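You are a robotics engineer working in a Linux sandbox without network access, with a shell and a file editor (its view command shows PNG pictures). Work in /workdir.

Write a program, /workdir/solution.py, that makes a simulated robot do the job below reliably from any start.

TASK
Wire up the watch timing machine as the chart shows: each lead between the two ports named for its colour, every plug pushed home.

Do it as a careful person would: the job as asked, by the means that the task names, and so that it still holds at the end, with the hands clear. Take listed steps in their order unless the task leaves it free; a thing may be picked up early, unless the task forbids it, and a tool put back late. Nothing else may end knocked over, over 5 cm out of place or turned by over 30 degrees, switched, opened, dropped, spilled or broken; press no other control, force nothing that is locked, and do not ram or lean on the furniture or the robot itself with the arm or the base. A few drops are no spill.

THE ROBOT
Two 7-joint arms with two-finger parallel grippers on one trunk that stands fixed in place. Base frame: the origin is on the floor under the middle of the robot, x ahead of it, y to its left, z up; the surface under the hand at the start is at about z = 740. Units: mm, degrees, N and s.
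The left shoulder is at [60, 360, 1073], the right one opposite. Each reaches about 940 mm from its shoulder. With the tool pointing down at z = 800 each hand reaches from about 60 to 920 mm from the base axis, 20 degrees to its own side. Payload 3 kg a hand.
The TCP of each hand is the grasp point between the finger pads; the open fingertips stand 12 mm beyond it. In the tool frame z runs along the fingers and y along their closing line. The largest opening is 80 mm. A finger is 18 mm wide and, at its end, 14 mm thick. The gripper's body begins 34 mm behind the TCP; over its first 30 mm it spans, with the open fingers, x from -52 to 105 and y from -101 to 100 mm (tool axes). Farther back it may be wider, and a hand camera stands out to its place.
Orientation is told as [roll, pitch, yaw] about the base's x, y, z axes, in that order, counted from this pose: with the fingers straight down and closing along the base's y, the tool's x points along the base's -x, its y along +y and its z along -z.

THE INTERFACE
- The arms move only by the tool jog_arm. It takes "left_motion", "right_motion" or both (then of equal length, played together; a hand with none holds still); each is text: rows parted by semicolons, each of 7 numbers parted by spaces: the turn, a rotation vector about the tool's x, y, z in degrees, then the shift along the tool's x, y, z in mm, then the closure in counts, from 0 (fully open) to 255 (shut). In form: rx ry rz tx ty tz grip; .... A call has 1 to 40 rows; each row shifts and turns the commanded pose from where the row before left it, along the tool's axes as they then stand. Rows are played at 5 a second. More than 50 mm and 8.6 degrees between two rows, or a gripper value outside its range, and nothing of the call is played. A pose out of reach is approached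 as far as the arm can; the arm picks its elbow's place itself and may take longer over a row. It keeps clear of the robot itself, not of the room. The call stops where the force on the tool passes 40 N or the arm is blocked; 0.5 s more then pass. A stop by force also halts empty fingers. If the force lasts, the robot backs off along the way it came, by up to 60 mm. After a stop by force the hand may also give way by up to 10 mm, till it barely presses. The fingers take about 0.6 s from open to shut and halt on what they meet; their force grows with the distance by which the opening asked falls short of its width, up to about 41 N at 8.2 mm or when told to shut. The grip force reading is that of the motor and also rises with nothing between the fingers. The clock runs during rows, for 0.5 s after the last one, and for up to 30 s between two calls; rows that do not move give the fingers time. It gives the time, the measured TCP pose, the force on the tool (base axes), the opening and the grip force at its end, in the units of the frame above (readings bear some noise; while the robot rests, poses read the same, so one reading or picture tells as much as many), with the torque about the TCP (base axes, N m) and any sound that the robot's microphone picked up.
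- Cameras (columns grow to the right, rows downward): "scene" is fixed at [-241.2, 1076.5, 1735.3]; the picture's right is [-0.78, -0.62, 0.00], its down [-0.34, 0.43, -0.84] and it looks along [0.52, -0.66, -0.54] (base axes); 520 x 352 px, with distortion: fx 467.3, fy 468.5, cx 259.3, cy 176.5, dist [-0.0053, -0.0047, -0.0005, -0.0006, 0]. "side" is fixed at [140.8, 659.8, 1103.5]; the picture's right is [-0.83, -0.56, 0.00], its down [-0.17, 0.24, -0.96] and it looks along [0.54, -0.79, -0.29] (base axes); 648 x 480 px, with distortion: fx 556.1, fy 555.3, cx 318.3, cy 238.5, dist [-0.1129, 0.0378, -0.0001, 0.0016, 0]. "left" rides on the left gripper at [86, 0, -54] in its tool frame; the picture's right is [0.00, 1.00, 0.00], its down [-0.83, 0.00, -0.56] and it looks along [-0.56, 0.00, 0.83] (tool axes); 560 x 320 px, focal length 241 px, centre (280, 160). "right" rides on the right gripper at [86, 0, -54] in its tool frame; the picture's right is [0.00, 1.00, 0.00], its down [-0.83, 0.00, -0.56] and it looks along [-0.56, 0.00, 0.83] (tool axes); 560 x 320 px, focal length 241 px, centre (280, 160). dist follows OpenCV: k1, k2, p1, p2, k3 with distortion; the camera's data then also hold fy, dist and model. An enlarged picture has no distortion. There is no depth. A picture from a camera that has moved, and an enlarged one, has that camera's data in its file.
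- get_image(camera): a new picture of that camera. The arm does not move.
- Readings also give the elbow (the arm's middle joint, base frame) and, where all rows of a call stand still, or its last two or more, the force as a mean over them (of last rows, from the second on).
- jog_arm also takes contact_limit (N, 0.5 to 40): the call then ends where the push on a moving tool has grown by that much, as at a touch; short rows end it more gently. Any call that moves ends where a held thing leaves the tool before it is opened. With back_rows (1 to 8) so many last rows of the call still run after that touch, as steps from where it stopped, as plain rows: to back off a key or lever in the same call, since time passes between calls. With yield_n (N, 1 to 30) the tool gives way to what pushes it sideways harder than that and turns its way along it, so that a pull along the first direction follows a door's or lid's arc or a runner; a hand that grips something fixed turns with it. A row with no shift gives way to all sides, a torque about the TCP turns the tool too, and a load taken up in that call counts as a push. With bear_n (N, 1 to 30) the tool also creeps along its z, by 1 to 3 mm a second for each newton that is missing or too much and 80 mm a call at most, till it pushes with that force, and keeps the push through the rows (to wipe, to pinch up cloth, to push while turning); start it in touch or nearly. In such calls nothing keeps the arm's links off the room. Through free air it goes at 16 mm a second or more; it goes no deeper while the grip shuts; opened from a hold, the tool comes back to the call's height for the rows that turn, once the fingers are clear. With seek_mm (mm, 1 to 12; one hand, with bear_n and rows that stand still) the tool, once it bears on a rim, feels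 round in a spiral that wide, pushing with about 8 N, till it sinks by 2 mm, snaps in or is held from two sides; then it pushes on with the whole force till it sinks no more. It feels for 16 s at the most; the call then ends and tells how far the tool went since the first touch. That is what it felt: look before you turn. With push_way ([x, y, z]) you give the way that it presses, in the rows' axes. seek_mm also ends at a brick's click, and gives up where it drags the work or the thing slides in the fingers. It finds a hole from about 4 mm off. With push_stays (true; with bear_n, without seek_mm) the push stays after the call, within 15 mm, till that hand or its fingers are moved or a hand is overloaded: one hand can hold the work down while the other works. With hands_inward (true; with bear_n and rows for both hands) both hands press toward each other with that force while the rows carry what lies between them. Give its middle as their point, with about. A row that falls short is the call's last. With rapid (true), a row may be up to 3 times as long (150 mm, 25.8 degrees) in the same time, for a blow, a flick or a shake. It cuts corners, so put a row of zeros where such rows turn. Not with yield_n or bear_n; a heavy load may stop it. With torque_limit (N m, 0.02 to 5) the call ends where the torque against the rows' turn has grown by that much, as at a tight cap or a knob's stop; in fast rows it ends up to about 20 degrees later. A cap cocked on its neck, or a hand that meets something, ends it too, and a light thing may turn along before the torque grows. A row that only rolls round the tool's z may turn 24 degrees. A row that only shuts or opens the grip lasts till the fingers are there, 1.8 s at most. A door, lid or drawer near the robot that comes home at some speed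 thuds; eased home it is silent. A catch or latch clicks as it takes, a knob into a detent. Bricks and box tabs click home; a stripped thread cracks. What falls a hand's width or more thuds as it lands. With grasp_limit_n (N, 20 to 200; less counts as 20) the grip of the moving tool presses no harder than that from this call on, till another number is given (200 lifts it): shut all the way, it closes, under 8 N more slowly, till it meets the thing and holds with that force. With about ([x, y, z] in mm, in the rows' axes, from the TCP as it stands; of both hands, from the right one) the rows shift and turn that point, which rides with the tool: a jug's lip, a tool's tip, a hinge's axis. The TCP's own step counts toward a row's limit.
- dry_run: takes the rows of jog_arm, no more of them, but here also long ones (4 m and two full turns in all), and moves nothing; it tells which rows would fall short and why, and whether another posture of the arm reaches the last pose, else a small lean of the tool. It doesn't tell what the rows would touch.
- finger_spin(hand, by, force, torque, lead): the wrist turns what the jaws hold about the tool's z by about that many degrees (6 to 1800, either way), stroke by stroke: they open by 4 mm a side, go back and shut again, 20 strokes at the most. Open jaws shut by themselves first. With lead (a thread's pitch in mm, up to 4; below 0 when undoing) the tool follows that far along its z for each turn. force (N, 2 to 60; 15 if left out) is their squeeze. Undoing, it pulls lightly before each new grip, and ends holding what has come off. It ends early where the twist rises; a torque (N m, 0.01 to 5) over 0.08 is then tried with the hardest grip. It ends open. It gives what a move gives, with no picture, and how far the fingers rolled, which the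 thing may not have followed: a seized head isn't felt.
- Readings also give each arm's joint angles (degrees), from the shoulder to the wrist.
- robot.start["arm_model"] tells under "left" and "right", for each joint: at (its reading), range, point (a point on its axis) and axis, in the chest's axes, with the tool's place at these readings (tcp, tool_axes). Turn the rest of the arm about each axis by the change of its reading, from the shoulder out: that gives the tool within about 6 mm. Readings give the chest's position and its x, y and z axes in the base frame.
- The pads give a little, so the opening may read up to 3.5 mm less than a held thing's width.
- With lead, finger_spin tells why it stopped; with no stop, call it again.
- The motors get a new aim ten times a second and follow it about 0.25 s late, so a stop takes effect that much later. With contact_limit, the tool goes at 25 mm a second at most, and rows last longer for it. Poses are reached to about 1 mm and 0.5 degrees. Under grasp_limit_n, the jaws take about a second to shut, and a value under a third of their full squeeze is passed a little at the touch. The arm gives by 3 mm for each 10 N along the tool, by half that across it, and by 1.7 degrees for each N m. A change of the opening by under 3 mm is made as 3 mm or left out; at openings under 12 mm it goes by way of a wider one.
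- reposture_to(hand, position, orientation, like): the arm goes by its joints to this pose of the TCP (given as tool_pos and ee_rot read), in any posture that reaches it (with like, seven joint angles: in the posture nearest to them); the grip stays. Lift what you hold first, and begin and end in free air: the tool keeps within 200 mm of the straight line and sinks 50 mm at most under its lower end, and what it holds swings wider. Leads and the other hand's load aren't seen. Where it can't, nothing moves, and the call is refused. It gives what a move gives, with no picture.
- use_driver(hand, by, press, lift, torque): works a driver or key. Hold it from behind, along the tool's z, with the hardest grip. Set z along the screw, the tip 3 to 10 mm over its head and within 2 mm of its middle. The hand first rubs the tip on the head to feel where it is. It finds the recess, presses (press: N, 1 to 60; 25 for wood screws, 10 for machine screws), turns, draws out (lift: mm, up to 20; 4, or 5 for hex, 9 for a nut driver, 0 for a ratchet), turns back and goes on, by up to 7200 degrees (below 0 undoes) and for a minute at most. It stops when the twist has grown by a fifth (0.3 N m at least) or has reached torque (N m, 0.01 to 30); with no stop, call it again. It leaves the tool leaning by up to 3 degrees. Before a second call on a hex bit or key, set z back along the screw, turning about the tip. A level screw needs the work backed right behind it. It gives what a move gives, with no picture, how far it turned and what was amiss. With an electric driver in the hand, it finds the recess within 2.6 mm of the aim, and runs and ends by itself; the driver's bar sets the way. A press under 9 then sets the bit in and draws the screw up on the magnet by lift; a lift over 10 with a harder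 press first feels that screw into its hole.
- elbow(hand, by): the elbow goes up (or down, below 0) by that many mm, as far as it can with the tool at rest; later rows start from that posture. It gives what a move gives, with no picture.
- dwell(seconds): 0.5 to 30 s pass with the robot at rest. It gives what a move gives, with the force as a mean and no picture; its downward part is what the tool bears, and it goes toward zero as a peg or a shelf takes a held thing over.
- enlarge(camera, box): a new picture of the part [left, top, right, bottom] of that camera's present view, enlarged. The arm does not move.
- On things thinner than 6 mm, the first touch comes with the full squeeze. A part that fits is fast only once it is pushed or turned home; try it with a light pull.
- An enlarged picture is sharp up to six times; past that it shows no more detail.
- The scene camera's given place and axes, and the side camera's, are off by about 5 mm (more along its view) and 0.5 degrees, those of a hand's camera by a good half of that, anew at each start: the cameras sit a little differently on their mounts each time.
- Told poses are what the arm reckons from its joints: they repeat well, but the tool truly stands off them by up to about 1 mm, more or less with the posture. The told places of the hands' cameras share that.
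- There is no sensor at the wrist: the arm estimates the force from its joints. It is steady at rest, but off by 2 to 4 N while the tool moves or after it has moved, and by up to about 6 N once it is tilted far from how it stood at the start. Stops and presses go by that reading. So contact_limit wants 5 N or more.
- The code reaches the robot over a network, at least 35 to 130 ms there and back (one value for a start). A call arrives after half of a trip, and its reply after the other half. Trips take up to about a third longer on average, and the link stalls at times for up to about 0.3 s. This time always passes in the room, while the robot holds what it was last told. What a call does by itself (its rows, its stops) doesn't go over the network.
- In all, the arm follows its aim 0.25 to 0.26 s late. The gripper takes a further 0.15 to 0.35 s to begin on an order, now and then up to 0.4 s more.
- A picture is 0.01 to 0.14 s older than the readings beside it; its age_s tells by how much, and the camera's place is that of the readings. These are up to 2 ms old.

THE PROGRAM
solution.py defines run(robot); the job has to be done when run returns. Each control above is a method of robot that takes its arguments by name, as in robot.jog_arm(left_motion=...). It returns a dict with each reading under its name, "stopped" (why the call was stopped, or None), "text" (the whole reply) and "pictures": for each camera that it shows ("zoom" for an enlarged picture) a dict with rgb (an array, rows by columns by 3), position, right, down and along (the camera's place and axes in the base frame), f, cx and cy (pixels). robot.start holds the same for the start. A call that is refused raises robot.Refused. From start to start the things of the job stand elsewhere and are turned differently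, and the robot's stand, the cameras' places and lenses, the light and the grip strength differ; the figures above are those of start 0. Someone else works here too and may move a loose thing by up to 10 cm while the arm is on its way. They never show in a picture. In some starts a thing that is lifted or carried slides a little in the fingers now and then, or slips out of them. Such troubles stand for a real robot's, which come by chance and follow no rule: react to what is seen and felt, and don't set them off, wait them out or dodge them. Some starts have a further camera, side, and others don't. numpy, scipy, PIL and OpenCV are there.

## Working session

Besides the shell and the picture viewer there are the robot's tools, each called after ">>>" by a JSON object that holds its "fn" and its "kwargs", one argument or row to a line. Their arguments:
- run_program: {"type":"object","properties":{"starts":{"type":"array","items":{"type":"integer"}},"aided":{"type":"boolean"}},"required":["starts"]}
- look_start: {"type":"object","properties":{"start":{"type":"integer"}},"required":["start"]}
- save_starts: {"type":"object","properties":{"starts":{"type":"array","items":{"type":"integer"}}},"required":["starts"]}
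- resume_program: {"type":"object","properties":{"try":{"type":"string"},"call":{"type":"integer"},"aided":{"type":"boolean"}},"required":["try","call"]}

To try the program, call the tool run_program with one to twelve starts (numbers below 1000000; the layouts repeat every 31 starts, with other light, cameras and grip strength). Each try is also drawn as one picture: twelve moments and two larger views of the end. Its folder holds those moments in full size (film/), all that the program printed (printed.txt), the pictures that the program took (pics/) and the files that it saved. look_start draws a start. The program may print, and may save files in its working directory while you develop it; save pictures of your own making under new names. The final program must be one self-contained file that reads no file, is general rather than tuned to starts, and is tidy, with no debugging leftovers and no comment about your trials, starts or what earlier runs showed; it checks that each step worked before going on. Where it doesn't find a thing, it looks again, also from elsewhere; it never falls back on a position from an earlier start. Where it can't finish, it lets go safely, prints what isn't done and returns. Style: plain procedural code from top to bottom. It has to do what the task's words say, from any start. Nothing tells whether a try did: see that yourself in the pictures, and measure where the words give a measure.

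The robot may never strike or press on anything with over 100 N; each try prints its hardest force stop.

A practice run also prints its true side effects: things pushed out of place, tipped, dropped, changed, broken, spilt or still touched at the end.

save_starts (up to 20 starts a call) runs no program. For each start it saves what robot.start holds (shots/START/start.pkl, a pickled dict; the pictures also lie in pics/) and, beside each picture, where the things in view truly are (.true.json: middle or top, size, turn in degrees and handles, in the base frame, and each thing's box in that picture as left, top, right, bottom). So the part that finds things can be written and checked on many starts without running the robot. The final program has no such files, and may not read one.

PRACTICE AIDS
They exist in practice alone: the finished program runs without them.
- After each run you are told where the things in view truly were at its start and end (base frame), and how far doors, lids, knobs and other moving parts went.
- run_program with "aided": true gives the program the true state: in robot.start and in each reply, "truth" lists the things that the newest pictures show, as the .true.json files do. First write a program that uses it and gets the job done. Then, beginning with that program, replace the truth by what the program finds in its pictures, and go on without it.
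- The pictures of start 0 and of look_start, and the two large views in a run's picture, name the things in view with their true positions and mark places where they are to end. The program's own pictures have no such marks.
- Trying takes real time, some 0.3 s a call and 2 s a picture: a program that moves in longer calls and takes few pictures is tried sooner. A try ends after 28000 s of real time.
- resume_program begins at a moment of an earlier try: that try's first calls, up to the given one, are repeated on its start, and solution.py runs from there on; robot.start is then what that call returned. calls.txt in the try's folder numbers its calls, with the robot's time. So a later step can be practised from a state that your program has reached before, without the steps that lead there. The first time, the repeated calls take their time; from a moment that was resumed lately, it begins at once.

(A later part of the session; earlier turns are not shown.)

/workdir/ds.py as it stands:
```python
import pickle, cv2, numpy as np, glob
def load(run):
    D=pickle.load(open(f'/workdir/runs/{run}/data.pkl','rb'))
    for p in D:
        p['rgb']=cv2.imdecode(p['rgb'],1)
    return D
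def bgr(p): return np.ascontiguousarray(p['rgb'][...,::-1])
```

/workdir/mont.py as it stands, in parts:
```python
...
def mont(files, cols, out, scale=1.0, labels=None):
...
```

```bash
cd /workdir && python3 summ.py 016
```

```text
## runs/016_start1 goes 22 maxF 31 high 8 crossed 4 [1341 1613s] END done 12 real 1798
    [141 173s] === choose yellow CH 2 [678.8 -25.8] 0 q0.78 of 9 / 10 pic 26
    [143 176s] close r [683.9 -21.2] 4 q0.92 clut 0.0 pic 30 err ([5.9, 4.5, 0.6]), 0, 90)
    [149 184s] grip True along -3.5 yaw 4 open 22 touch 0.2 gap 12.5
    [222 259s] plug_in True SNAP rise 7.9 hole 1.11 (n8 s25.0 max12 y-1 z3) (n9 s24.7 max12 y-2 z2) (n9 s24.8 max11 y-2 z3) (n9 s24.7 max13 y-2 z2) (n19 s-4.9 max18 y-2 z1) inhand ([-5.6, -1.2, -0.4]), 0.0, 90) gap 12.5 pic 31
    [228 265s] seat CH 2 [-5.0, 0.99, 0.03] pic 32
    [238 280s] === choose green MIC 3 [ 700.8 -156.8] -14 q0.79 of 8 / 9 pic 34
    [240 283s] close r [ 700.2 -155.3] -11 q0.92 clut 0.0 pic 37 err ([6.1, 4.8, 0.6]), 0, 90)
    [246 290s] grip True along -3.5 yaw -11 open 22 touch 0.0 gap 12.5
    [277 325s] plug_in True SNAP rise 7.9 hole 1.05 (n21 s-1.8 max24 y-1 z2) inhand ([-5.3, -1.9, -0.7]), 0.0, 90) gap 12.5 pic 38
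    [282 330s] seat MIC 3 [-4.25, 1.0, 0.03] pic 39
    [289 342s] === choose black 12 V [ 613.1 -232.2] 36 q0.83 of 7 / 8 pic 41
    [292 344s] close r [ 612.7 -232.5] 36 q0.85 clut 39.0 pic 42 err None
    [299 353s] grip True along -3.5 yaw 36 open 19 touch 0.1 gap 10.6
    [320 380s] press_home black
    [320 380s] plug_in True nosnap rise 9.2 hole 1.0 (n12 s4.3 max30 y-1 z4) inhand None gap 0.0 pic 43
    [326 386s] seat 12 V [26.5, 0.5, 0.68] pic 44
    [338 405s] === choose black 12 V [ 748.2 -147. ] 26 q0.75 of 7 / 8 pic 46
    [340 408s] close r [ 749.7 -146.3] 26 q0.66 clut 165.0 pic 49 err None
    [348 418s] grip True along -34 yaw 16 open 16 touch 0.2 gap 4.6
    [351 424s] lift crossed True
    [353 429s] lay_down [ 645.9 -167.3 744.6] [ 646. -166.9 755.2] 4.6
    [368 450s] === choose black 12 V [ 681.5 -158.5] 16 q0.87 of 7 / 8 pic 51
    [371 454s] close r [ 681.7 -158. ] 18 q0.99 clut 0.0 pic 54 err None
    [377 461s] grip True along -3.5 yaw 18 open 19 touch 0.0 gap 10.6
    [398 485s] press_home black
    [398 485s] plug_in True nosnap rise 9.2 hole 1.01 (n11 s2.8 max31 y-2 z6) inhand None gap 0.0 pic 55
    [403 490s] seat 12 V [28.19, 0.5, 0.7] pic 56
    [415 508s] === choose green CH 3 [717.8 -77.1] 1 q0.73 of 7 / 8 pic 58
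    [418 511s] close r [715.7 -74.4] -1 q0.92 clut 0.0 pic 61 err ([5.7, 4.4, 0.6]), 0, 90)
    [424 520s] grip True along -3.5 yaw -1 open 22 touch 0.0 gap 12.5
    [504 600s] plug_in True SNAP rise 7.6 hole 1.08 (n9 s24.7 max11 y-1 z3) (n9 s24.9 max11 y-1 z2) (n9 s25.0 max10 y-1 z1) (n9 s24.6 max12 y-2 z2) (n24 s-4.8 max28 y-1 z2) inhand ([-6.2, -1.6, -0.6]), 0.0, 90) gap 12.5 pic 62
    [509 605s] seat CH 3 [-4.94, 1.0, 0.04] pic 63
    [738 888s] === choose black 12 V [ 744.4 -147. ] 28 q0.74 of 2 / 3 pic 93
    [741 892s] close r [ 747.1 -146. ] 28 q0.67 clut 138.0 pic 96 err None
    [747 900s] grip True along -9 yaw 4 open 28 touch 0.2 gap 10.6
    [750 906s] lift crossed True
    [804 958s] plug_in True SNAP rise 9.5 hole 1.03 (n7 s7.1 max11 y-2 z3) (n7 s7.2 max11 y0 z2) (n7 s7.2 max14 y-0 z2) (n7 s7.3 max12 y-1 z2) (n10 s-1.8 max11 y-1 z0) inhand None gap 10.6 pic 97
    [809 963s] seat 12 V [-4.31, 0.99, 0.1] pic 98
    [823 980s] === choose blue CH 4 [ 625.4 -119.6] -18 q0.98 of 1 / 2 pic 100
    [827 984s] close r [ 625.2 -118. ] -17 q0.92 clut 70.0 pic 103 err ([5.7, 5.1, 0.6]), 0, 89)
    [835 994s] grip True along -3.5 yaw -17 open 22 touch 3.5 gap 12.5
    [906 1068s] plug_in True SNAP rise 10.5 hole 0.98 (n9 s25.7 max12 y-1 z2) (n9 s25.6 max15 y-2 z3) (n8 s25.7 max11 y-1 z2) (n9 s25.7 max11 y-2 z4) (n19 s-4.2 max17 y-4 z3) inhand ([-6. , -1.5, -0.2]), 0.0, 90) gap 12.5 pic 104
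    [910 1072s] seat CH 4 [-4.75, 1.0, 0.03] pic 105
    [934 1101s] === choose blue MIC 4 [ 573.9 -196.1] -57 q0.83 of 1 / 1 pic 113
    [936 1102s] close r [ 575.4 -195.7] -59 q1.00 clut 0.0 pic 114 err ([5.6, 3.8, 0.6]), 0, 90)
    [939 1108s] grip False along -3.5 yaw -59 open 22 touch 11.6 gap 22.3
    [979 1157s] === choose blue MIC 4 [ 573.1 -197.2] -64 q0.84 of 1 / 1 pic 122
    [982 1160s] close r [ 574.7 -196.9] -66 q1.00 clut 0.0 pic 127 err ([6.1, 4.1, 0.6]), -2, 90)
    [985 1166s] grip False along -9 yaw -66 open 22 touch 10.3 gap 21.6
    [1026 1216s] === choose blue MIC 4 [ 573.4 -197.7] -63 q0.85 of 1 / 1 pic 135
    [1030 1221s] close r [ 574.9 -197.4] -66 q1.00 clut 0.0 pic 140 err ([6.1, 3.6, 0.6]), -1, 90)
    [1033 1226s] grip False along 1 yaw -66 open 22 touch 11.4 gap 21.8
    [1067 1269s] === choose blue MIC 4 [ 573.4 -197.4] -62 q0.85 of 1 / 1 pic 148
    [1071 1273s] close r [ 575. -197.4] -65 q1.00 clut 0.0 pic 153 err ([6.2, 3.5, 0.6]), 0, 90)
    [1075 1280s] grip False along 27 yaw -65 open 14 touch 9.0 gap 14.2
    [1114 1328s] === choose blue MIC 4 [ 573.6 -198.1] -64 q0.85 of 1 / 1 pic 161
    [1116 1330s] close r [ 575.2 -197. ] -66 q1.00 clut 0.0 pic 166 err ([6.3, 3.8, 0.6]), 0, 90)
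    [1119 1336s] grip False along -34 yaw -66 open 13 touch 3.1 gap 13.2
    [1164 1390s] === choose blue MIC 4 [ 566.7 -201.2] -71 q0.87 of 1 / 1 pic 174
    [1168 1394s] close r [ 567.9 -201. ] -71 q1.00 clut 0.0 pic 179 err ([6.1, 3.5, 0.6]), 0, 90)
    [1173 1402s] grip False along 10 yaw -71 open 22 touch 11.4 gap 21.6
    [1214 1451s] === choose blue MIC 4 [ 566. -201.3] -74 q0.88 of 1 / 1 pic 187
    [1216 1453s] close r [ 566.7 -201.2] -72 q1.00 clut 0.0 pic 192 err ([5.6, 4.2, 0.6]), 1, 90)
    [1222 1463s] grip True along -46 yaw -72 open 13 touch 0.0 gap 2.4
    [1225 1472s] lay_down [ 505.9 -155.8 744.6] [ 505.3 -155.6 754.5] 2.4
    [1253 1510s] === choose blue MIC 4 [ 558.3 -176.2] -29 q0.84 of 1 / 1 pic 200
    [1255 1511s] close r [ 558.7 -175.6] -28 q0.92 clut 0.0 pic 201 err ([5.6, 3.7, 0.6]), 0, 88)
    [1261 1519s] grip True along -3.5 yaw -28 open 22 touch 0.0 gap 12.5
    [1264 1525s] lift crossed True
    [1299 1567s] plug_in True SNAP rise 7.8 hole 1.0 (n6 s29.0 max12 y-1 z3) (n20 s-0.7 max20 y-0 z1) inhand ([-3.5, -2. , -0.3]), 0.0, 88) gap 12.5 pic 202
    [1306 1575s] seat MIC 4 [-3.62, 1.0, 0.04] pic 203
    [1312 1581s] seat MIC 4 [-3.88, 1.0, 0.03] pic 205
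    [1314 1582s] seat MIC 3 [-4.25, 1.0, 0.04] pic 206
    [1318 1586s] seat 12 V [-4.31, 0.99, 0.09] pic 207
    [1322 1590s] seat CH 4 [-4.81, 1.0, 0.03] pic 208
    [1324 1591s] seat CH 3 [-5.31, 1.0, 0.03] pic 209
    [1326 1593s] seat CH 2 [-5.0, 0.99, 0.03] pic 210
## runs/016_start5 goes 12 maxF 30 high 1 crossed 2 [708 889s] END done 12 real 1014
    [246 309s] === choose yellow CH 2 [698.5 97.2] -8 q0.73 of 7 / 8 pic 40
    [250 314s] close l [699.1 96.7] -8 q0.95 clut 0.0 pic 44 err ([ 2. , 1.6, -0.4]), -2, 90)
    [256 322s] grip True along -3.5 yaw -8 open 22 touch 0.1 gap 12.5
    [298 367s] press_home yellow snap
    [298 367s] plug_in True SNAP rise 8.0 hole 1.12 (n19 s7.3 max30 y4 z5) (n10 s-2.6 max28 y1 z-0) inhand ([-0.6, -1.1, 0.8]), 0.0, 90) gap 12.5 pic 45
## runs/016_start6 goes 40 maxF 35 high 10 crossed 6 [2461 3016s] END done 8 real 3735
    [80 96s] === choose yellow CH 2 [662.3 -18.1] 9 q0.86 of 11 / 11 pic 17
    [83 99s] close r [656.4 -31.1] 8 q0.99 clut 759.0 pic 19 err ([0.3, 1.4, 0.3]), -2, 90)
    [87 105s] grip False along -34 yaw 8 open 13 touch 2.9 gap 12.7
    [97 120s] === choose red MIC 1 [641.2 102.4] 5 q0.96 of 11 / 11 pic 20
    [100 122s] close l [641.4 99.3] 5 q0.92 clut 0.0 pic 22 err ([8.4, 7.3, 0.3]), -1, 90)
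    [106 131s] grip True along -3.5 yaw 5 open 22 touch 0.2 gap 12.7
    [164 195s] plug_in False nosnap rise 7.9 hole 1.03 (n9 s25.2 max11 y1 z1) (n7 s25.0 max11 y1 z2) (n8 s25.1 max12 y2 z3) (n8 s25.2 max11 y-2 z1) (n8 s25.4 max12 y0 z-0) inhand ([-8.9, -0. , 0.4]), -1.0, 90) gap 12.4 pic 23
    [166 201s] lay_down [692.7 189.4 744.3] [693.9 189.2 755.5] 12.4
    [176 216s] === choose yellow MIC 2 [670. 61.9] 10 q0.86 of 11 / 11 pic 24
    [178 218s] close l [671.5 57.6] 9 q0.92 clut 0.0 pic 26 err ([8.4, 7.4, 0.3]), -1, 90)
    [186 229s] grip True along -3.5 yaw 9 open 22 touch 0.2 gap 12.4
    [251 298s] plug_in False nosnap rise 8.1 hole 1.11 (n10 s24.1 max13 y1 z3) (n9 s24.3 max11 y0 z3) (n9 s24.2 max11 y2 z2) (n9 s24.1 max12 y3 z4) (n10 s24.0 max14 y2 z3) inhand ([-9.9, -0.1, -0.1]), 0.0, 90) gap 12.4 pic 27
    [253 303s] lay_down [690.3 150.6 744.3] [690.4 150.8 755.7] 12.4
    [309 377s] === choose yellow MIC 2 [694. 158.2] -1 q0.79 of 10 / 10 pic 33
    [311 378s] close l [694.3 157.3] -1 q0.92 clut 0.0 pic 35 err ([8.3, 7.2, 0.3]), 0, 90)
    [317 387s] grip True along -3.5 yaw -1 open 22 touch 0.2 gap 12.7
    [394 464s] plug_in True SNAP rise 7.7 hole 1.11 (n9 s26.0 max13 y1 z3) (n8 s25.9 max10 y1 z2) (n8 s25.9 max11 y1 z4) (n9 s26.0 max13 y1 z5) (n25 s-4.3 max24 y1 z2) inhand ([-7.4, -0.5, -1. ]), -1.0, 90) gap 12.4 pic 36
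    [401 472s] seat MIC 2 [-3.56, 0.99, 0.01] pic 37
    [409 485s] === choose grey PRINT [740.4 263.4] 30 q0.83 of 9 / 9 pic 38
    [411 487s] close l [743.3 265.4] 26 q0.99 clut 0.0 pic 40 err ([9.3, 7.4, 0.3]), 0, 90)
    [418 496s] grip True along -3.5 yaw 5 open 33 touch 0.1 gap 16.1
    [441 528s] press_home grey
    [441 528s] plug_in True nosnap rise 10.0 hole 1.01 (n12 s1.7 max33 y3 z4) inhand ([-10.3, -0.6, -0.1]), -1.0, 90) gap 0.0 pic 41
    [446 533s] seat PRINT [13.94, 0.35, 0.53] pic 42
    [453 546s] === choose red MIC 1 [696.1 196.5] 3 q0.79 of 9 / 9 pic 43
    [455 548s] close l [697.1 196.7] 2 q0.92 clut 0.0 pic 45 err ([8.1, 7.1, 0.3]), 0, 90)
    [461 556s] grip True along -3.5 yaw 2 open 22 touch 0.0 gap 12.4
    [551 649s] press_home red snap
    [551 649s] plug_in True SNAP rise 7.8 hole 1.02 (n8 s26.4 max15 y2 z2) (n8 s26.2 max10 y-0 z2) (n8 s26.0 max13 y2 z2) (n8 s26.1 max13 y3 z2) (n16 s14.8 max31 y1 z6) (n13 s-3.4 max35 y1 z4) (n4 s7.5 max23 y1 z3) inhand ([-8. , 0.5, -0.6]), 0.0, 90) gap 12.4 pic
    [562 666s] === choose grey PRINT [753.5 87.3] -21 q0.77 of 8 / 8 pic 48
    [564 668s] close l [753.5 86.7] -21 q1.00 clut 0.0 pic 50 err ([9.5, 5.7, 0.3]), 1, 90)
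    [568 674s] grip False along -9 yaw -2 open 32 touch 8.6 gap 32.5
    [578 688s] === choose grey PRINTER [697.8 358. ] 40 q0.76 of 8 / 8 pic 51
    [582 692s] close l [697.3 357.8] 33 q1.00 clut 0.0 pic 53 err ([8.3, 7.8, 0.3]), -1, 90)
    [588 701s] grip True along -3.5 yaw 33 open 25 touch 0.1 gap 16.1
    [608 723s] press_home grey
    [608 723s] plug_in True nosnap rise 10.0 hole 1.0 (n12 s2.7 max34 y1 z7) inhand ([-12.5, 0.3, -0.4]), 0.0, 90) gap 0.0 pic 54
    [614 730s] seat PRINTER [14.56, 0.49, 0.98] pic 55
    [621 741s] === choose grey PRINTER [752.8 326.8] 29 q0.74 of 8 / 8 pic 56
    [624 744s] close l [755.1 329. ] 23 q1.00 clut 0.0 pic 58 err ([9.1, 7. , 0.3]), -1, 90)
    [631 754s] grip True along -9 yaw 1 open 34 touch 0.0 gap 16.1
    [634 759s] lift crossed True
    [696 822s] press_home grey
    [696 822s] plug_in True nosnap rise 9.8 hole 1.1 (n11 s4.5 max32 y-1 z6) (n11 s4.5 max34 y0 z5) (n12 s4.6 max35 y0 z6) (n11 s4.2 max33 y1 z5) inhand ([-10.5, 0.2, 0.1]), -1.0, 90) gap 0.0 pic 59
    [701 827s] seat PRINTER [17.31, 0.45, 1.02] pic 60
    [709 840s] === choose blue MIC 4 [ 604.7 -197.6] -45 q1.00 of 8 / 8 pic 62
    [711 842s] close r [ 605.5 -198.2] -44 q1.00 clut 0.0 pic 63 err ([ 0.6, -0.1, 0.3]), 0, 90)
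    [717 850s] grip True along -3.5 yaw -44 open 22 touch 0.0 gap 12.7
    [764 905s] press_home blue snap
    [764 905s] plug_in True SNAP rise 7.5 hole 0.95 (n19 s6.8 max31 y0 z6) (n14 s-6.8 max31 y1 z-2) inhand ([-0.7, 0.3, -0.5]), 0.0, 90) gap 12.4 pic 64
    [776 921s] === choose green MIC 3 [ 691.9 -148.5] -12 q0.84 of 7 / 7 pic 67
    [778 923s] close r [ 691.4 -147.8] -12 q0.96 clut 31.0 pic 68 err ([0.2, 1.3, 0.3]), -2, 90)
    [786 933s] grip True along -3.5 yaw -12 open 22 touch 3.2 gap 12.1
    [803 954s] STOP ['feed:682', 'plug_in:720', 'connect:778'] stopped in row 2 (right hand): the held thing left the tool; the commanded pose is now the measured one
    [829 984s] press_home green snap
    [829 984s] plug_in True SNAP rise 12.4 hole 0.9 (n11 s16.3 max15 y-0 z8) (n9 s-5.1 max21 y-1 z3) (n5 s3.8 max19 y-2 z3) inhand ([ 0.4, -0.6, -1.2]), -1.0, 90) gap 12.4 pic 69
    [840 999s] === choose black 12 V [ 717.6 -328.2] -6 q0.72 of 6 / 6 pic 72
    [842 1001s] close r [ 716.8 -328.8] -4 q0.99 clut 79.0 pic 73 err None
    [848 1009s] grip True along -3.5 yaw -4 open 19 touch 4.0 gap 10.2
    [851 1014s] lift crossed True
    [906 1073s] plug_in False nosnap rise 12.9 hole 0.87 (n7 s6.8 max10 y-0 z1) (n7 s7.2 max10 y-1 z2) (n7 s8.3 max12 y-1 z2) (n7 s8.8 max10 y0 z0) (n7 s8.5 max11 y1 z2) inhand None gap 10.5 pic 74
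    [908 1078s] lay_down [ 690.6 -162.1 744.3] [ 691.4 -162.1 756.4] 10.5
    [918 1092s] === choose black 12 V [ 700.1 -162.5] 16 q0.82 of 6 / 6 pic 76
    [921 1095s] close r [ 699.9 -162.9] 14 q0.97 clut 0.0 pic 77 err None
    [928 1104s] grip True along -3.5 yaw 14 open 19 touch 0.2 gap 10.5
    [980 1155s] plug_in False nosnap rise 9.3 hole 0.8 (n7 s7.2 max11 y-0 z1) (n8 s6.3 max12 y-0 z2) (n5 s10.7 max13 y-2 z4) (n5 s10.5 max12 y-2 z2) (n9 s6.5 max13 y0 z2) inhand None gap 10.5 pic 78
    [982 1160s] lay_down [ 690.4 -178.2 744.3] [ 691.8 -178.4 755.6] 10.5
    [992 1175s] === choose black 12 V [ 697.4 -178.8] 8 q0.81 of 6 / 6 pic 80
    [994 1177s] close r [ 697.2 -179. ] 7 q0.98 clut 0.0 pic 81 err None
    [1000 1185s] grip True along -9 yaw 7 open 19 touch 0.0 gap 10.2
    [1049 1234s] plug_in False nosnap rise 9.1 hole 0.88 (n8 s7.0 max11 y0 z4) (n8 s6.4 max12 y0 z2) (n6 s10.3 max12 y0 z2) (n5 s10.3 max13 y-1 z4) (n4 s10.4 max12 y-2 z4) inhand None gap 10.2 pic 82
    [1051 1240s] lay_down [ 684.9 -178.8 744.3] [ 685.7 -179.5 756.3] 10.2
    [1061 1254s] === choose grey PRINT [753.3 88.1] -28 q0.79 of 6 / 6 pic 83
    [1065 1259s] close l [753.6 87.7] -23 q1.00 clut 0.0 pic 85 err ([8.6, 5.7, 0.3]), 1, 90)
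    [1070 1266s] grip False along -34 yaw -15 open 16 touch 3.5 gap 15.8
    [1081 1282s] === choose grey PRINTER [749.4 328.2] 31 q0.76 of 6 / 6 pic 86
    [1085 1286s] close l [751.9 330.4] 26 q1.00 clut 0.0 pic 88 err ([8.9, 7.4, 0.3]), -1, 90)
    [1093 1297s] grip True along -9 yaw 3 open 34 touch 0.1 gap 16.1
    [1096 1302s] lift crossed True
    [1114 1320s] press_home grey
    [1114 1320s] plug_in True nosnap rise 9.8 hole 1.11 (n11 s4.0 max31 y1 z5) inhand ([-11.5, -0.3, -0. ]), 0.0, 89) gap 0.0 pic 89
    [1120 1326s] seat PRINTER [26.25, 0.5, 1.04] pic 90
    [1126 1336s] === choose green CH 3 [714.1 -57.6] 16 q0.83 of 6 / 6 pic 91
    [1128 1338s] close r [708.9 -72.7] 13 q1.00 clut 936.0 pic 93 err ([0.6, 0.7, 0.3]), -1, 90)
    [1136 1349s] grip True along -34 yaw 13 open 13 touch 0.0 gap 1.6
    [1139 1356s] lift crossed True
    [1141 1365s] lay_down [662.2 15.7 744.3] [661.5 15.6 754.5] 1.6
    [1152 1381s] === choose green CH 3 [704.8 29. ] 26 q0.87 of 6 / 6 pic 94
    [1154 1383s] close r [699.7 19.2] 21 q0.93 clut 0.0 pic 96 err ([1.2, 1.3, 0.3]), 3, 82)
    [1161 1393s] grip True along -3.5 yaw 21 open 22 touch 0.0 gap 12.7
    [1218 1452s] plug_in False nosnap rise 7.8 hole 0.95 (n7 s29.2 max14 y-2 z3) (n11 s22.1 max13 y-1 z3) (n6 s29.2 max11 y-1 z-0) (n7 s29.0 max13 y0 z2) (n7 s29.0 max11 y0 z3) inhand ([-1.1, 0.3, -0. ]), 0.0, 82) gap 12.4 pic 97
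< truncated lines 178-313 >
... 81 err ([8.5, 7.3, 0.9]), 1, 90)
    [752 932s] grip False along -46 yaw -4 open 13 touch 9.3 gap 12.5
    [763 948s] === choose black 12 V [ 696.6 -176.6] 4 q0.81 of 6 / 6 pic 83
    [765 949s] close r [ 696.4 -177.2] 4 q0.97 clut 0.0 pic 84 err None
    [772 959s] grip True along -34 yaw 4 open 13 touch 0.0 gap 2.3
    [775 966s] lay_down [ 650.3 -180.3 744.9] [ 650.7 -180.1 754.8] 2.3
    [785 981s] === choose grey PRINTER [626.2 227.6] 7 q0.98 of 6 / 6 pic 85
    [788 984s] close l [626.9 228.4] 7 q1.00 clut 0.0 pic 87 err ([9.9, 7.4, 0.9]), 0, 90)
    [793 991s] grip False along 10 yaw 7 open 25 touch 9.2 gap 24.8
    [805 1008s] === choose yellow MIC 2 [708.6 73.6] -2 q0.76 of 6 / 6 pic 88
    [808 1011s] close l [709.8 69.3] -2 q0.91 clut 29.0 pic 90 err ([8.8, 7.3, 0.9]), -2, 90)
    [813 1018s] grip False along -3.5 yaw -2 open 22 touch 12.5 gap 22.1
    [823 1033s] === choose red CH 1 [692.3 107.3] -2 q0.79 of 6 / 6 pic 91
    [825 1034s] close l [693.4 104.2] -4 q0.91 clut 36.0 pic 93 err ([8.3, 7.6, 0.9]), -1, 90)
    [829 1039s] STOP ['grip:614', 'connect:776', 'connect:892'] stopped in row 7 (left hand): the force on the tool passed its limit at 40 N (the readings are from after the
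    [832 1044s] grip True along 1 yaw -4 open 22 touch 0.0 gap 12.5
    [899 1117s] plug_in False nosnap rise 7.6 hole 1.18 (n10 s24.6 max10 y1 z1) (n9 s24.5 max12 y2 z3) (n9 s24.6 max12 y1 z2) (n9 s24.5 max10 y2 z3) (n9 s24.6 max11 y1 z2) inhand ([-7.6, 0.5, -1.3]), -1.0, 90) gap 12.5 pic 94
    [901 1122s] lay_down [697.5 28.9 744.9] [697.7 29. 755.5] 12.5
    [913 1140s] === choose yellow MIC 2 [708.6 73.7] -1 q0.74 of 6 / 6 pic 95
    [915 1142s] close l [709.7 69. ] -1 q0.91 clut 270.0 pic 97 err ([8.7, 7. , 0.9]), -1, 90)
    [919 1148s] grip False along -34 yaw -1 open 13 touch 5.5 gap 13.2
    [930 1164s] === choose grey PRINT [637.6 138.4] 7 q0.97 of 6 / 6 pic 98
    [934 1168s] close l [638.5 136.7] 6 q1.00 clut 76.0 pic 100 err ([10.5, 6.7, 0.9]), 0, 90)
    [938 1173s] grip False along -3.5 yaw 6 open 25 touch 9.3 gap 24.8
    [948 1189s] === choose yellow MIC 2 [710.2 75.2] 2 q0.74 of 6 / 6 pic 101
    [951 1192s] close l [711.4 70.7] 1 q0.92 clut 132.0 pic 103 err ([8.4, 7.1, 0.9]), -1, 90)
    [954 1197s] grip False along -46 yaw 1 open 13 touch 2.2 gap 13.5
    [964 1212s] === choose black 12 V [ 686.2 -178.8] 1 q0.77 of 6 / 6 pic 105
    [967 1214s] close r [ 686.6 -179.3] 1 q0.96 clut 0.0 pic 106 err None
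    [973 1222s] grip True along 10 yaw 1 open 19 touch 0.0 gap 10.6
    [976 1229s] lay_down [ 704.3 -178.5 744.9] [ 705.4 -178.3 755.1] 10.6
    [986 1244s] === choose grey PRINT [637.8 134.2] 10 q0.96 of 6 / 6 pic 107
    [988 1245s] close l [639. 132.2] 9 q1.00 clut 66.0 pic 109 err ([10. , 7.2, 0.9]), 0, 90)
    [991 1250s] grip False along -9 yaw 9 open 25 touch 9.2 gap 25.1
    [1000 1263s] === choose grey PRINT [638.8 129.2] 9 q0.96 of 6 / 6 pic 110
    [1003 1266s] close l [639.7 127.3] 8 q1.00 clut 1.0 pic 112 err ([9.7, 7.3, 0.9]), -1, 90)
    [1008 1273s] grip False along -9 yaw 8 open 25 touch 9.2 gap 25.1
    [1018 1287s] === choose red CH 1 [689.4 28.3] -3 q0.80 of 6 / 6 pic 114
    [1021 1290s] close l [698.8 35.3] -2 q0.90 clut 16.0 pic 115 err ([8.8, 7.2, 0.9]), -1, 90)
    [1024 1295s] grip False along -3.5 yaw -2 open 22 touch 11.8 gap 22.1
    [1041 1319s] === choose black 12 V [ 608.5 -202.6] -148 q0.50 of 6 / 6 pic 119
    [1045 1323s] close: NONE pic 120
    [1079 1374s] === choose yellow MIC 2 [712. 74.8] 4 q0.86 of 6 / 6 pic 125
    [1083 1379s] close l [712.9 72.9] 4 q0.92 clut 15.0 pic 133 err ([8.8, 6.8, 0.9]), -1, 90)
    [1087 1385s] grip False along -34 yaw 4 open 13 touch 5.5 gap 13.2
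    [1127 1444s] === choose red CH 1 [689.5 29. ] -2 q0.97 of 6 / 6 pic 139
    [1131 1450s] close l [701.2 35.3] 0 q0.87 clut 0.0 pic 146 err ([10.2, 6.9, 0.9]), 2, 90)
    [1134 1454s] grip False along -9 yaw 0 open 22 touch 8.4 gap 21.8
    [1155 1485s] === choose grey PRINT [639.2 124.3] 10 q0.95 of 6 / 6 pic 147
    [1157 1487s] close l [640.2 121.9] 8 q1.00 clut 0.0 pic 153 err ([10.2, 6.9, 0.9]), -1, 90)
    [1160 1492s] grip False along -34 yaw 8 open 13 touch 4.3 gap 12.5
    [1202 1551s] === choose grey PRINTER [627.1 225.7] 1 q0.97 of 6 / 6 pic 154
    [1205 1554s] close l [627.5 226.1] 1 q1.00 clut 0.0 pic 166 err ([10.5, 6.1, 0.9]), 1, 90)
    [1210 1562s] grip False along -46 yaw 1 open 13 touch 2.1 gap 12.5
    [1245 1612s] === choose black 12 V [ 697.8 -178.9] 3 q0.92 of 6 / 6 pic 172
    [1249 1618s] close r [ 698.3 -178.8] 4 q0.98 clut 0.0 pic 179 err None
    [1256 1627s] grip True along -46 yaw 4 open 13 touch 0.0 gap 1.7
    [1259 1634s] lay_down [ 638.3 -182.6 744.9] [ 638.3 -182. 754.6] 1.7
    [1298 1689s] === choose grey PRINT [639.1 123.7] 6 q0.96 of 6 / 6 pic 180
    [1301 1693s] close l [640.4 121.5] 4 q1.00 clut 0.0 pic 192 err ([10.4, 7.5, 0.9]), 0, 90)
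    [1304 1698s] grip False along 10 yaw 4 open 25 touch 9.2 gap 25.4
    [1348 1758s] === choose grey PRINTER [627.4 224.4] 4 q0.99 of 6 / 6 pic 193
    [1350 1761s] close l [627.9 225.1] 5 q1.00 clut 0.0 pic 205 err ([9.9, 7.1, 0.9]), 0, 90)
    [1353 1766s] grip False along -3.5 yaw 5 open 25 touch 9.3 gap 24.8
    [1393 1822s] === choose grey PRINTER [524.6 562.6] -1 q0.55 of 6 / 6 pic 216
    [1395 1825s] close: NONE pic 218
    [1408 1846s] === choose red MIC 1 [699.4 189.9] 20 q0.94 of 6 / 6 pic 221
    [1411 1849s] close l [702.3 181.8] 18 q0.91 clut 0.0 pic 223 err ([8.8, 7.1, 0.9]), -1, 90)
    [1417 1858s] grip True along -9 yaw 18 open 22 touch 0.0 gap 12.5
    [1482 1926s] plug_in False nosnap rise 7.3 hole 1.09 (n9 s24.6 max14 y0 z2) (n10 s24.4 max14 y1 z3) (n9 s24.4 max10 y1 z2) (n10 s24.4 max13 y0 z4) (n9 s24.3 max10 y-0 z4) inhand ([-10. , 1. , -0.9]), 0.0, 90) gap 12.5 pic 224
    [1484 1930s] lay_down [681.6 228.6 744.9] [681.7 229.4 755.6] 12.5
    [1493 1944s] === choose red MIC 1 [692.3 233.6] 3 q0.74 of 6 / 6 pic 225
    [1497 1948s] close l [692.1 235. ] 4 q0.92 clut 0.0 pic 227 err ([9.1, 6.9, 0.9]), -1, 83)
    [1503 1957s] grip True along -3.5 yaw 4 open 22 touch 0.0 gap 12.5
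    [1574 2032s] plug_in False nosnap rise 7.5 hole 1.15 (n11 s22.7 max13 y-1 z4) (n10 s22.6 max12 y1 z2) (n10 s22.6 max10 y0 z2) (n10 s22.7 max13 y1 z2) (n10 s22.7 max11 y2 z1) inhand ([-11.9, 0.5, -0.9]), 1.0, 83) gap 12.5 pic 228
    [1576 2037s] lay_down [691.1 229.1 744.9] [692. 229.4 755.7] 12.5
    [1591 2054s] seat CH 3 [1.25, 1.0, 0.02] pic 233
    [1595 2058s] seat CH 2 [2.0, 0.99, 0.02] pic 234
## runs/016_start15 goes 22 maxF 32 high 5 crossed 3 [930 1206s] END done 12 real 1416
    [181 223s] === choose yellow CH 2 [ 685.3 -105.6] -1 q0.79 of 9 / 9 pic 28
    [183 224s] close r [ 683.4 -105.5] -2 q0.92 clut 0.0 pic 29 err ([ 0.4, -0.8, 1.1]), 0, 90)
    [191 235s] grip True along -3.5 yaw -2 open 22 touch 0.0 gap 12.6
    [232 282s] press_home yellow snap
    [232 282s] plug_in True SNAP rise 7.2 hole 0.96 (n21 s8.1 max32 y-2 z4) (n10 s-3.2 max28 y-0 z2) inhand ([ 0.1, 0.6, -1.8]), 0.0, 90) gap 12.2 pic 30
    [340 428s] === choose yellow MIC 2 [691.4 -20.7] -24 q0.71 of 6 / 6 pic 43
    [343 431s] close l [691.4 -18.4] -22 q0.87 clut 84.0 pic 44 err ([1.7, 0.9, 1.1]), 0, 90)
    [349 439s] grip True along 1 yaw -22 open 22 touch 2.0 gap 12.2
    [351 440s] STOP ['lift:637', 'connect:778', 'connect:892'] stopped in row 5 (left hand): the force on the tool changed by as much as was asked; the commanded pose now li
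    [352 444s] lift crossed True
    [353 444s] STOP ['plug_in:708', 'connect:778', 'connect:892'] stopped in row 5 (left hand): the force on the tool changed by as much as was asked; the commanded pose now li
    [353 446s] plug_in False SNAP rise 9.1 hole None inhand None gap 12.2 pic 44
    [355 453s] lay_down [684.1 -89.7 745.1] [654.4 -84.3 769.6] 12.2
    [368 473s] === choose red MIC 1 [709. 211.4] 20 q0.97 of 5 / 6 pic 45
    [370 475s] close: NONE pic 49
    [382 493s] === choose red MIC 1 [709. 211.3] 19 q0.96 of 5 / 6 pic 50
    [384 495s] close: NONE pic 54
    [394 510s] === choose yellow MIC 2 [683.1 -28.7] 2 q0.84 of 5 / 6 pic 55
    [396 513s] close l [684.3 -30.4] 5 q0.94 clut 76.0 pic 59 err ([1.2, 0.6, 1.1]), -1, 90)
    [399 518s] grip False along -3.5 yaw 5 open 22 touch 14.5 gap 22.0
    [455 595s] === choose grey PRINT [635.7 146.8] -19 q0.50 of 5 / 5 pic 67
    [457 596s] close: NONE pic 69
    [510 670s] === choose red MIC 1 [708.9 211.4] 21 q0.94 of 4 / 4 pic 75
    [512 671s] close: NONE pic 77
    [523 686s] === choose green MIC 3 [ 661.9 -149. ] -7 q0.59 of 3 / 4 pic 79
    [526 690s] close r [ 661.7 -149. ] -4 q0.77 clut 311.0 pic 82 err ([ 0.7, -1.1, 1.1]), 2, 90)
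    [532 698s] grip True along 27 yaw -4 open 14 touch 2.6 gap 4.7
    [535 705s] lay_down [ 720.2 -176.7 745.1] [ 719.9 -176.7 783.7] 4.7
    [543 717s] === choose green MIC 3 [ 702.6 -188.8] -22 q0.82 of 4 / 4 pic 84
    [547 722s] close r [ 702.3 -188.8] -24 q0.93 clut 41.0 pic 85 err ([ 1.5, -0.5, 1.1]), -2, 88)
    [553 730s] grip True along 1 yaw -24 open 22 touch 3.7 gap 12.2
    [581 761s] plug_in True SNAP rise 11.5 hole 0.97 (n20 s3.0 max26 y0 z1) inhand ([ 3.6, 0.1, -1.5]), 0.0, 90) gap 11.9 pic 86
    [603 792s] === choose grey PRINT [633.5 147.1] -20 q0.55 of 3 / 3 pic 88
    [605 793s] close: NONE pic 94
    [632 830s] === choose yellow MIC 2 [683.7 -23.3] 4 q0.87 of 3 / 3 pic 95
    [635 835s] close l [686.2 -24.5] 8 q0.86 clut 56.0 pic 105 err ([2.1, 1.1, 1.1]), -2, 90)
    [641 843s] grip True along 1 yaw 8 open 22 touch 0.7 gap 13.0
    [643 844s] STOP ['lift:637', 'connect:778', 'connect:892'] stopped in row 5 (left hand): the force on the tool changed by as much as was asked; the commanded pose now li
    [644 848s] lift crossed True
    [645 848s] STOP ['plug_in:708', 'connect:778', 'connect:892'] stopped in row 8 (left hand): the force on the tool changed by as much as was asked; the commanded pose now li
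    [645 850s] plug_in False SNAP rise 8.0 hole None inhand None gap 12.2 pic 105
    [647 856s] lay_down [694. 49.1 745.1] [688.4 50.7 756.4] 12.2
    [737 971s] === choose grey PRINT [618.8 152.6] -19 q0.88 of 2 / 2 pic 111
    [741 976s] close l [619.8 152.5] -21 q1.00 clut 26.0 pic 123 err ([1.8, 0.5, 1.1]), -1, 90)
    [749 986s] grip True along -9 yaw -21 open 25 touch 2.3 gap 15.8
    [788 1031s] plug_in True SNAP rise 11.4 hole 1.22 (n7 s7.5 max12 y1 z4) (n7 s7.3 max12 y2 z2) (n10 s-0.9 max15 y1 z2) inhand ([-0.7, -0.5, 0. ]), 0.0, 94) gap 15.8 pic 124
    [832 1084s] === choose red MIC 1 [707.4 210.8] 33 q0.92 of 1 / 1 pic 128
    [836 1089s] close l [709.1 210.5] 37 q0.99 clut 0.0 pic 138 err ([1.2, 1.3, 1.1]), 1, 90)
    [842 1098s] grip True along -34 yaw 37 open 13 touch 0.0 gap 1.4
    [845 1106s] lay_down [636.9 189.1 745.1] [636.8 189.7 755.3] 1.4
## runs/016_start17 goes 19 maxF 26 high 3 crossed 2 [1070 1265s] END done 12 real 1483
    [268 315s] === choose blue MIC 4 [ 616.4 -213.8] 8 q0.98 of 7 / 7 pic 38
    [272 318s] close r [ 616.4 -214.1] 8 q0.92 clut 0.0 pic 39 err ([0.3, 0.3, 0.7]), 0, 90)
    [279 328s] grip True along -3.5 yaw 8 open 22 touch 0.0 gap 12.6
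    [319 372s] plug_in True SNAP rise 7.3 hole 0.97 (n7 s27.4 max13 y0 z3) (n23 s-1.1 max26 y0 z1) inhand ([ 0. , -0. , -0.5]), 0.0, 90) gap 12.6 pic 40
    [428 508s] === choose black 12 V [ 699.7 -299. ] -7 q0.62 of 4 / 4 pic 53
    [431 510s] close r [ 697. -298.9] -1 q0.69 clut 247.0 pic 54 err None
    [434 516s] grip False along -46 yaw -1 open 13 touch 1.8 gap 12.9
    [611 735s] === choose black 12 V [ 697. -298.2] -6 q0.67 of 1 / 1 pic 75
    [614 739s] close r [ 698.1 -299.7] -2 q0.81 clut 286.0 pic 82 err None
    [617 744s] grip False along -34 yaw -2 open 13 touch 2.2 gap 12.9
    [658 793s] === choose black 12 V [ 701.4 -299.3] -4 q0.68 of 1 / 1 pic 88
    [662 798s] close r [ 701.8 -300.4] 2 q0.77 clut 257.0 pic 95 err None
    [669 807s] grip True along 1 yaw 2 open 19 touch 1.3 gap 10.5
    [671 808s] STOP ['lift:637', 'connect:778', 'connect:892'] stopped in row 5 (right hand): the force on the tool changed by as much as was asked; the commanded pose now l
    [672 812s] lift crossed True
    [673 812s] STOP ['plug_in:708', 'connect:778', 'connect:892'] stopped in row 8 (right hand): the force on the tool changed by as much as was asked; the commanded pose now l
    [673 814s] plug_in False SNAP rise 11.0 hole None inhand None gap 10.5 pic 95
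    [674 814s] STOP ['lay_down:653', 'connect:785', 'connect:892'] stopped in row 5 (right hand): the force on the tool changed by as much as was asked; the commanded pose now l
    [675 817s] lay_down [ 694.1 -185.3 744.7] [ 700.5 -272.3 777.7] 10.5
    [686 835s] === choose black 12 V [ 721.7 -271.2] 9 q0.74 of 1 / 1 pic 97
    [690 839s] close r [ 722.2 -272.4] 9 q0.72 clut 21.0 pic 98 err None
    [696 846s] grip True along -3.5 yaw 9 open 19 touch 4.2 gap 9.4
    [705 860s] STOP ['feed:682', 'plug_in:720', 'connect:778'] stopped in row 2 (right hand): the held thing left the tool; the commanded pose is now the measured one
    [722 879s] press_home black
    [722 879s] plug_in True nosnap rise 13.6 hole 0.89 (n1 s12.9 max0 y0 z0) (n10 s-7.3 max0 y-1 z-0) inhand None gap 0.0 pic 99
    [727 884s] seat 12 V [1.5, 0.37, 0.78] pic 100
    [734 894s] === choose black 12 V [ 743.9 -160. ] 16 q0.71 of 1 / 1 pic 102
    [736 896s] close r [ 743.7 -160.5] 16 q0.74 clut 0.0 pic 103 err None
    [742 904s] grip True along -3.5 yaw 2 open 24 touch 0.0 gap 10.5
    [745 909s] lift crossed True
    [790 950s] plug_in False nosnap rise 9.4 hole 0.87 (n8 s6.6 max11 y-1 z2) (n8 s6.5 max11 y-1 z1) (n5 s10.5 max12 y-2 z3) (n5 s10.0 max12 y-0 z2) (n5 s10.1 max11 y-1 z3) inhand None gap 10.1 pic 104
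    [792 955s] lay_down [ 689.6 -172.1 744.7] [ 690.3 -172.5 755.6] 10.1
    [801 968s] === choose black 12 V [ 696.8 -172. ] 6 q0.78 of 1 / 1 pic 106
    [803 969s] close r [ 696.6 -172.6] 5 q0.96 clut 0.0 pic 107 err None
    [810 978s] grip True along -3.5 yaw 5 open 19 touch 0.0 gap 10.5
    [858 1024s] plug_in False nosnap rise 8.6 hole 0.87 (n8 s6.3 max12 y-2 z2) (n8 s6.0 max11 y-1 z1) (n5 s9.9 max10 y0 z2) (n5 s9.6 max11 y-2 z3) (n6 s10.0 max11 y-0 z2) inhand None gap 10.5 pic 108
    [860 1028s] lay_down [ 689.6 -170. 744.7] [ 690.5 -169.7 755.8] 10.5
    [900 1078s] === choose black 12 V [ 697. -168.7] 6 q0.85 of 1 / 1 pic 114
    [903 1081s] close r [ 696.2 -170. ] 6 q0.98 clut 0.0 pic 121 err None
    [911 1091s] grip True along -9 yaw 6 open 19 touch 0.0 gap 10.1
    [965 1143s] plug_in False nosnap rise 9.2 hole 0.88 (n8 s6.5 max10 y-1 z1) (n9 s5.7 max13 y-1 z2) (n5 s10.2 max10 y-0 z2) (n7 s7.1 max10 y-2 z3) (n7 s7.0 max11 y1 z2) inhand None gap 10.1 pic 122
    [967 1148s] lay_down [ 684.1 -172.1 744.7] [ 684.8 -172.2 755.3] 10.1
```

```bash
cd /workdir && for s in 1 5 6 7 15 17; do grep -h "mount\|row " runs/016_start$s/log.txt | sed 's/^\[[^]]*\]//' | tr '\n' ';'; echo; done; cat > tmp_c.py <<'EOF'
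from ds import *; from mont import mont; import core as C
ims=[];lab=[]
for s,i,m in ((1,1,None),(6,0,None),(7,0,None),(7,1,None)):
    p=load('016_start%d'%s)[i]; ims.append(bgr(p)); lab.append('%d %s'%(s,p['hand']))
mont(ims,2,'tmp/m.png',1,lab)
EOF
python3 tmp_c.py
```

```text
 mount left True [ 2.8 -1.7 -2.8]; mount right True [-9.8  6.5  7.3]; row True [771.1 -42.7   0.4] 740.6;
 mount left True [-0.3  1.8  1.9]; mount right True [4.  3.7 1.1]; row True [769.1  55.1  -0.1] 739.6;
 mount left True [-9.4  6.3 10.9]; mount right True [ 2.3 -1.3 -3.6]; row True [771.5 -41.8  -0.7] 740.3; STOP ['feed:682', 'plug_in:720', 'connect:778'] stopped in row 2 (right hand): the held thing left the tool; the commanded pose is now the measured one; STOP ['settle_at:133', 'grip:613', 'connect:776'] stopped in row 3 (left hand): the force on the tool passed its limit at 40 N (the readings are from after the ;
 mount left True [-12.3   7.8  10.3]; mount right True [-3.1  0.  -1.4]; row True [771.8 -41.5  -0.6] 740.9; STOP ['grip:614', 'connect:776', 'connect:892'] stopped in row 7 (left hand): the force on the tool passed its limit at 40 N (the readings are from after the ;
 mount left True [ 0.1 -2.6  1.8]; mount right True [3.5 0.5 1.3]; row True [769.1 -44.9   0. ] 741.1; STOP ['lift:637', 'connect:778', 'connect:892'] stopped in row 5 (left hand): the force on the tool changed by as much as was asked; the commanded pose now li; STOP ['plug_in:708', 'connect:778', 'connect:892'] stopped in row 5 (left hand): the force on the tool changed by as much as was asked; the commanded pose now li; STOP ['lift:637', 'connect:778', 'connect:892'] stopped in row 5 (left hand): the force on the tool changed by as much as was asked; the commanded pose now li; STOP ['plug_in:708', 'connect:778',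 'connect:892'] stopped in row 8 (left hand): the force on the tool changed by as much as was asked; the commanded pose now li;
 mount left True [-0.2 -0.7  1.1]; mount right True [ 6.5 -4.5 -4.3]; row True [769.3 -45.   -0.1] 740.7; STOP ['lift:637', 'connect:778', 'connect:892'] stopped in row 5 (right hand): the force on the tool changed by as much as was asked; the commanded pose now l; STOP ['plug_in:708', 'connect:778', 'connect:892'] stopped in row 8 (right hand): the force on the tool changed by as much as was asked; the commanded pose now l; STOP ['lay_down:653', 'connect:785', 'connect:892'] stopped in row 5 (right hand): the force on the tool changed by as much as was asked; the commanded pose now l; STOP ['feed:682', 'plug_in:720', 'connect:778'] stopped in row 2 (right hand): the held thing left the tool; the commanded pose is now the measured one;
```

View /workdir/tmp/m.png

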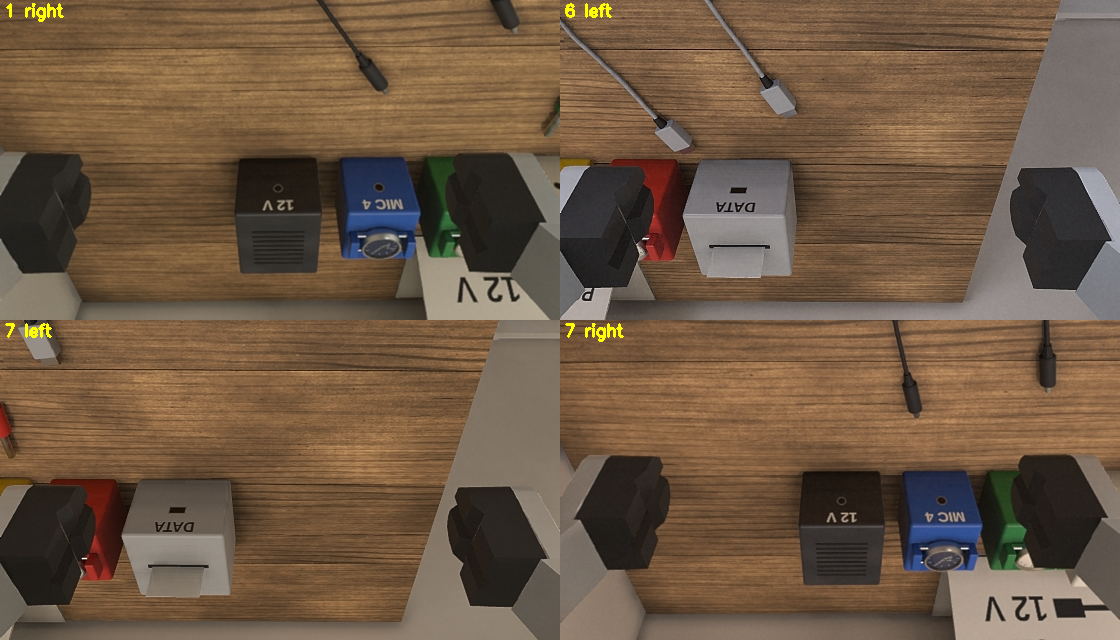

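```bash
cd /workdir && cat > sh.py <<'EOF'
import sys; from ds import *; from mont import mont
# usage: sh.py cols scale run:ids ...
ims=[];lab=[]
for a in sys.argv[3:]:
    r,ids=a.split(':'); D=load(r)
    for i in ids.split(','): ims.append(bgr(D[int(i)])); lab.append(r.split('start')[1]+':'+i)
mont(ims,int(sys.argv[1]),'tmp/m.png',float(sys.argv[2]),lab)
EOF
python3 sh.py 3 0.8 016_start15:43,44,45,49,59,69,82,105 016_start17:53,54,95,98
```

```text
(no output)
```

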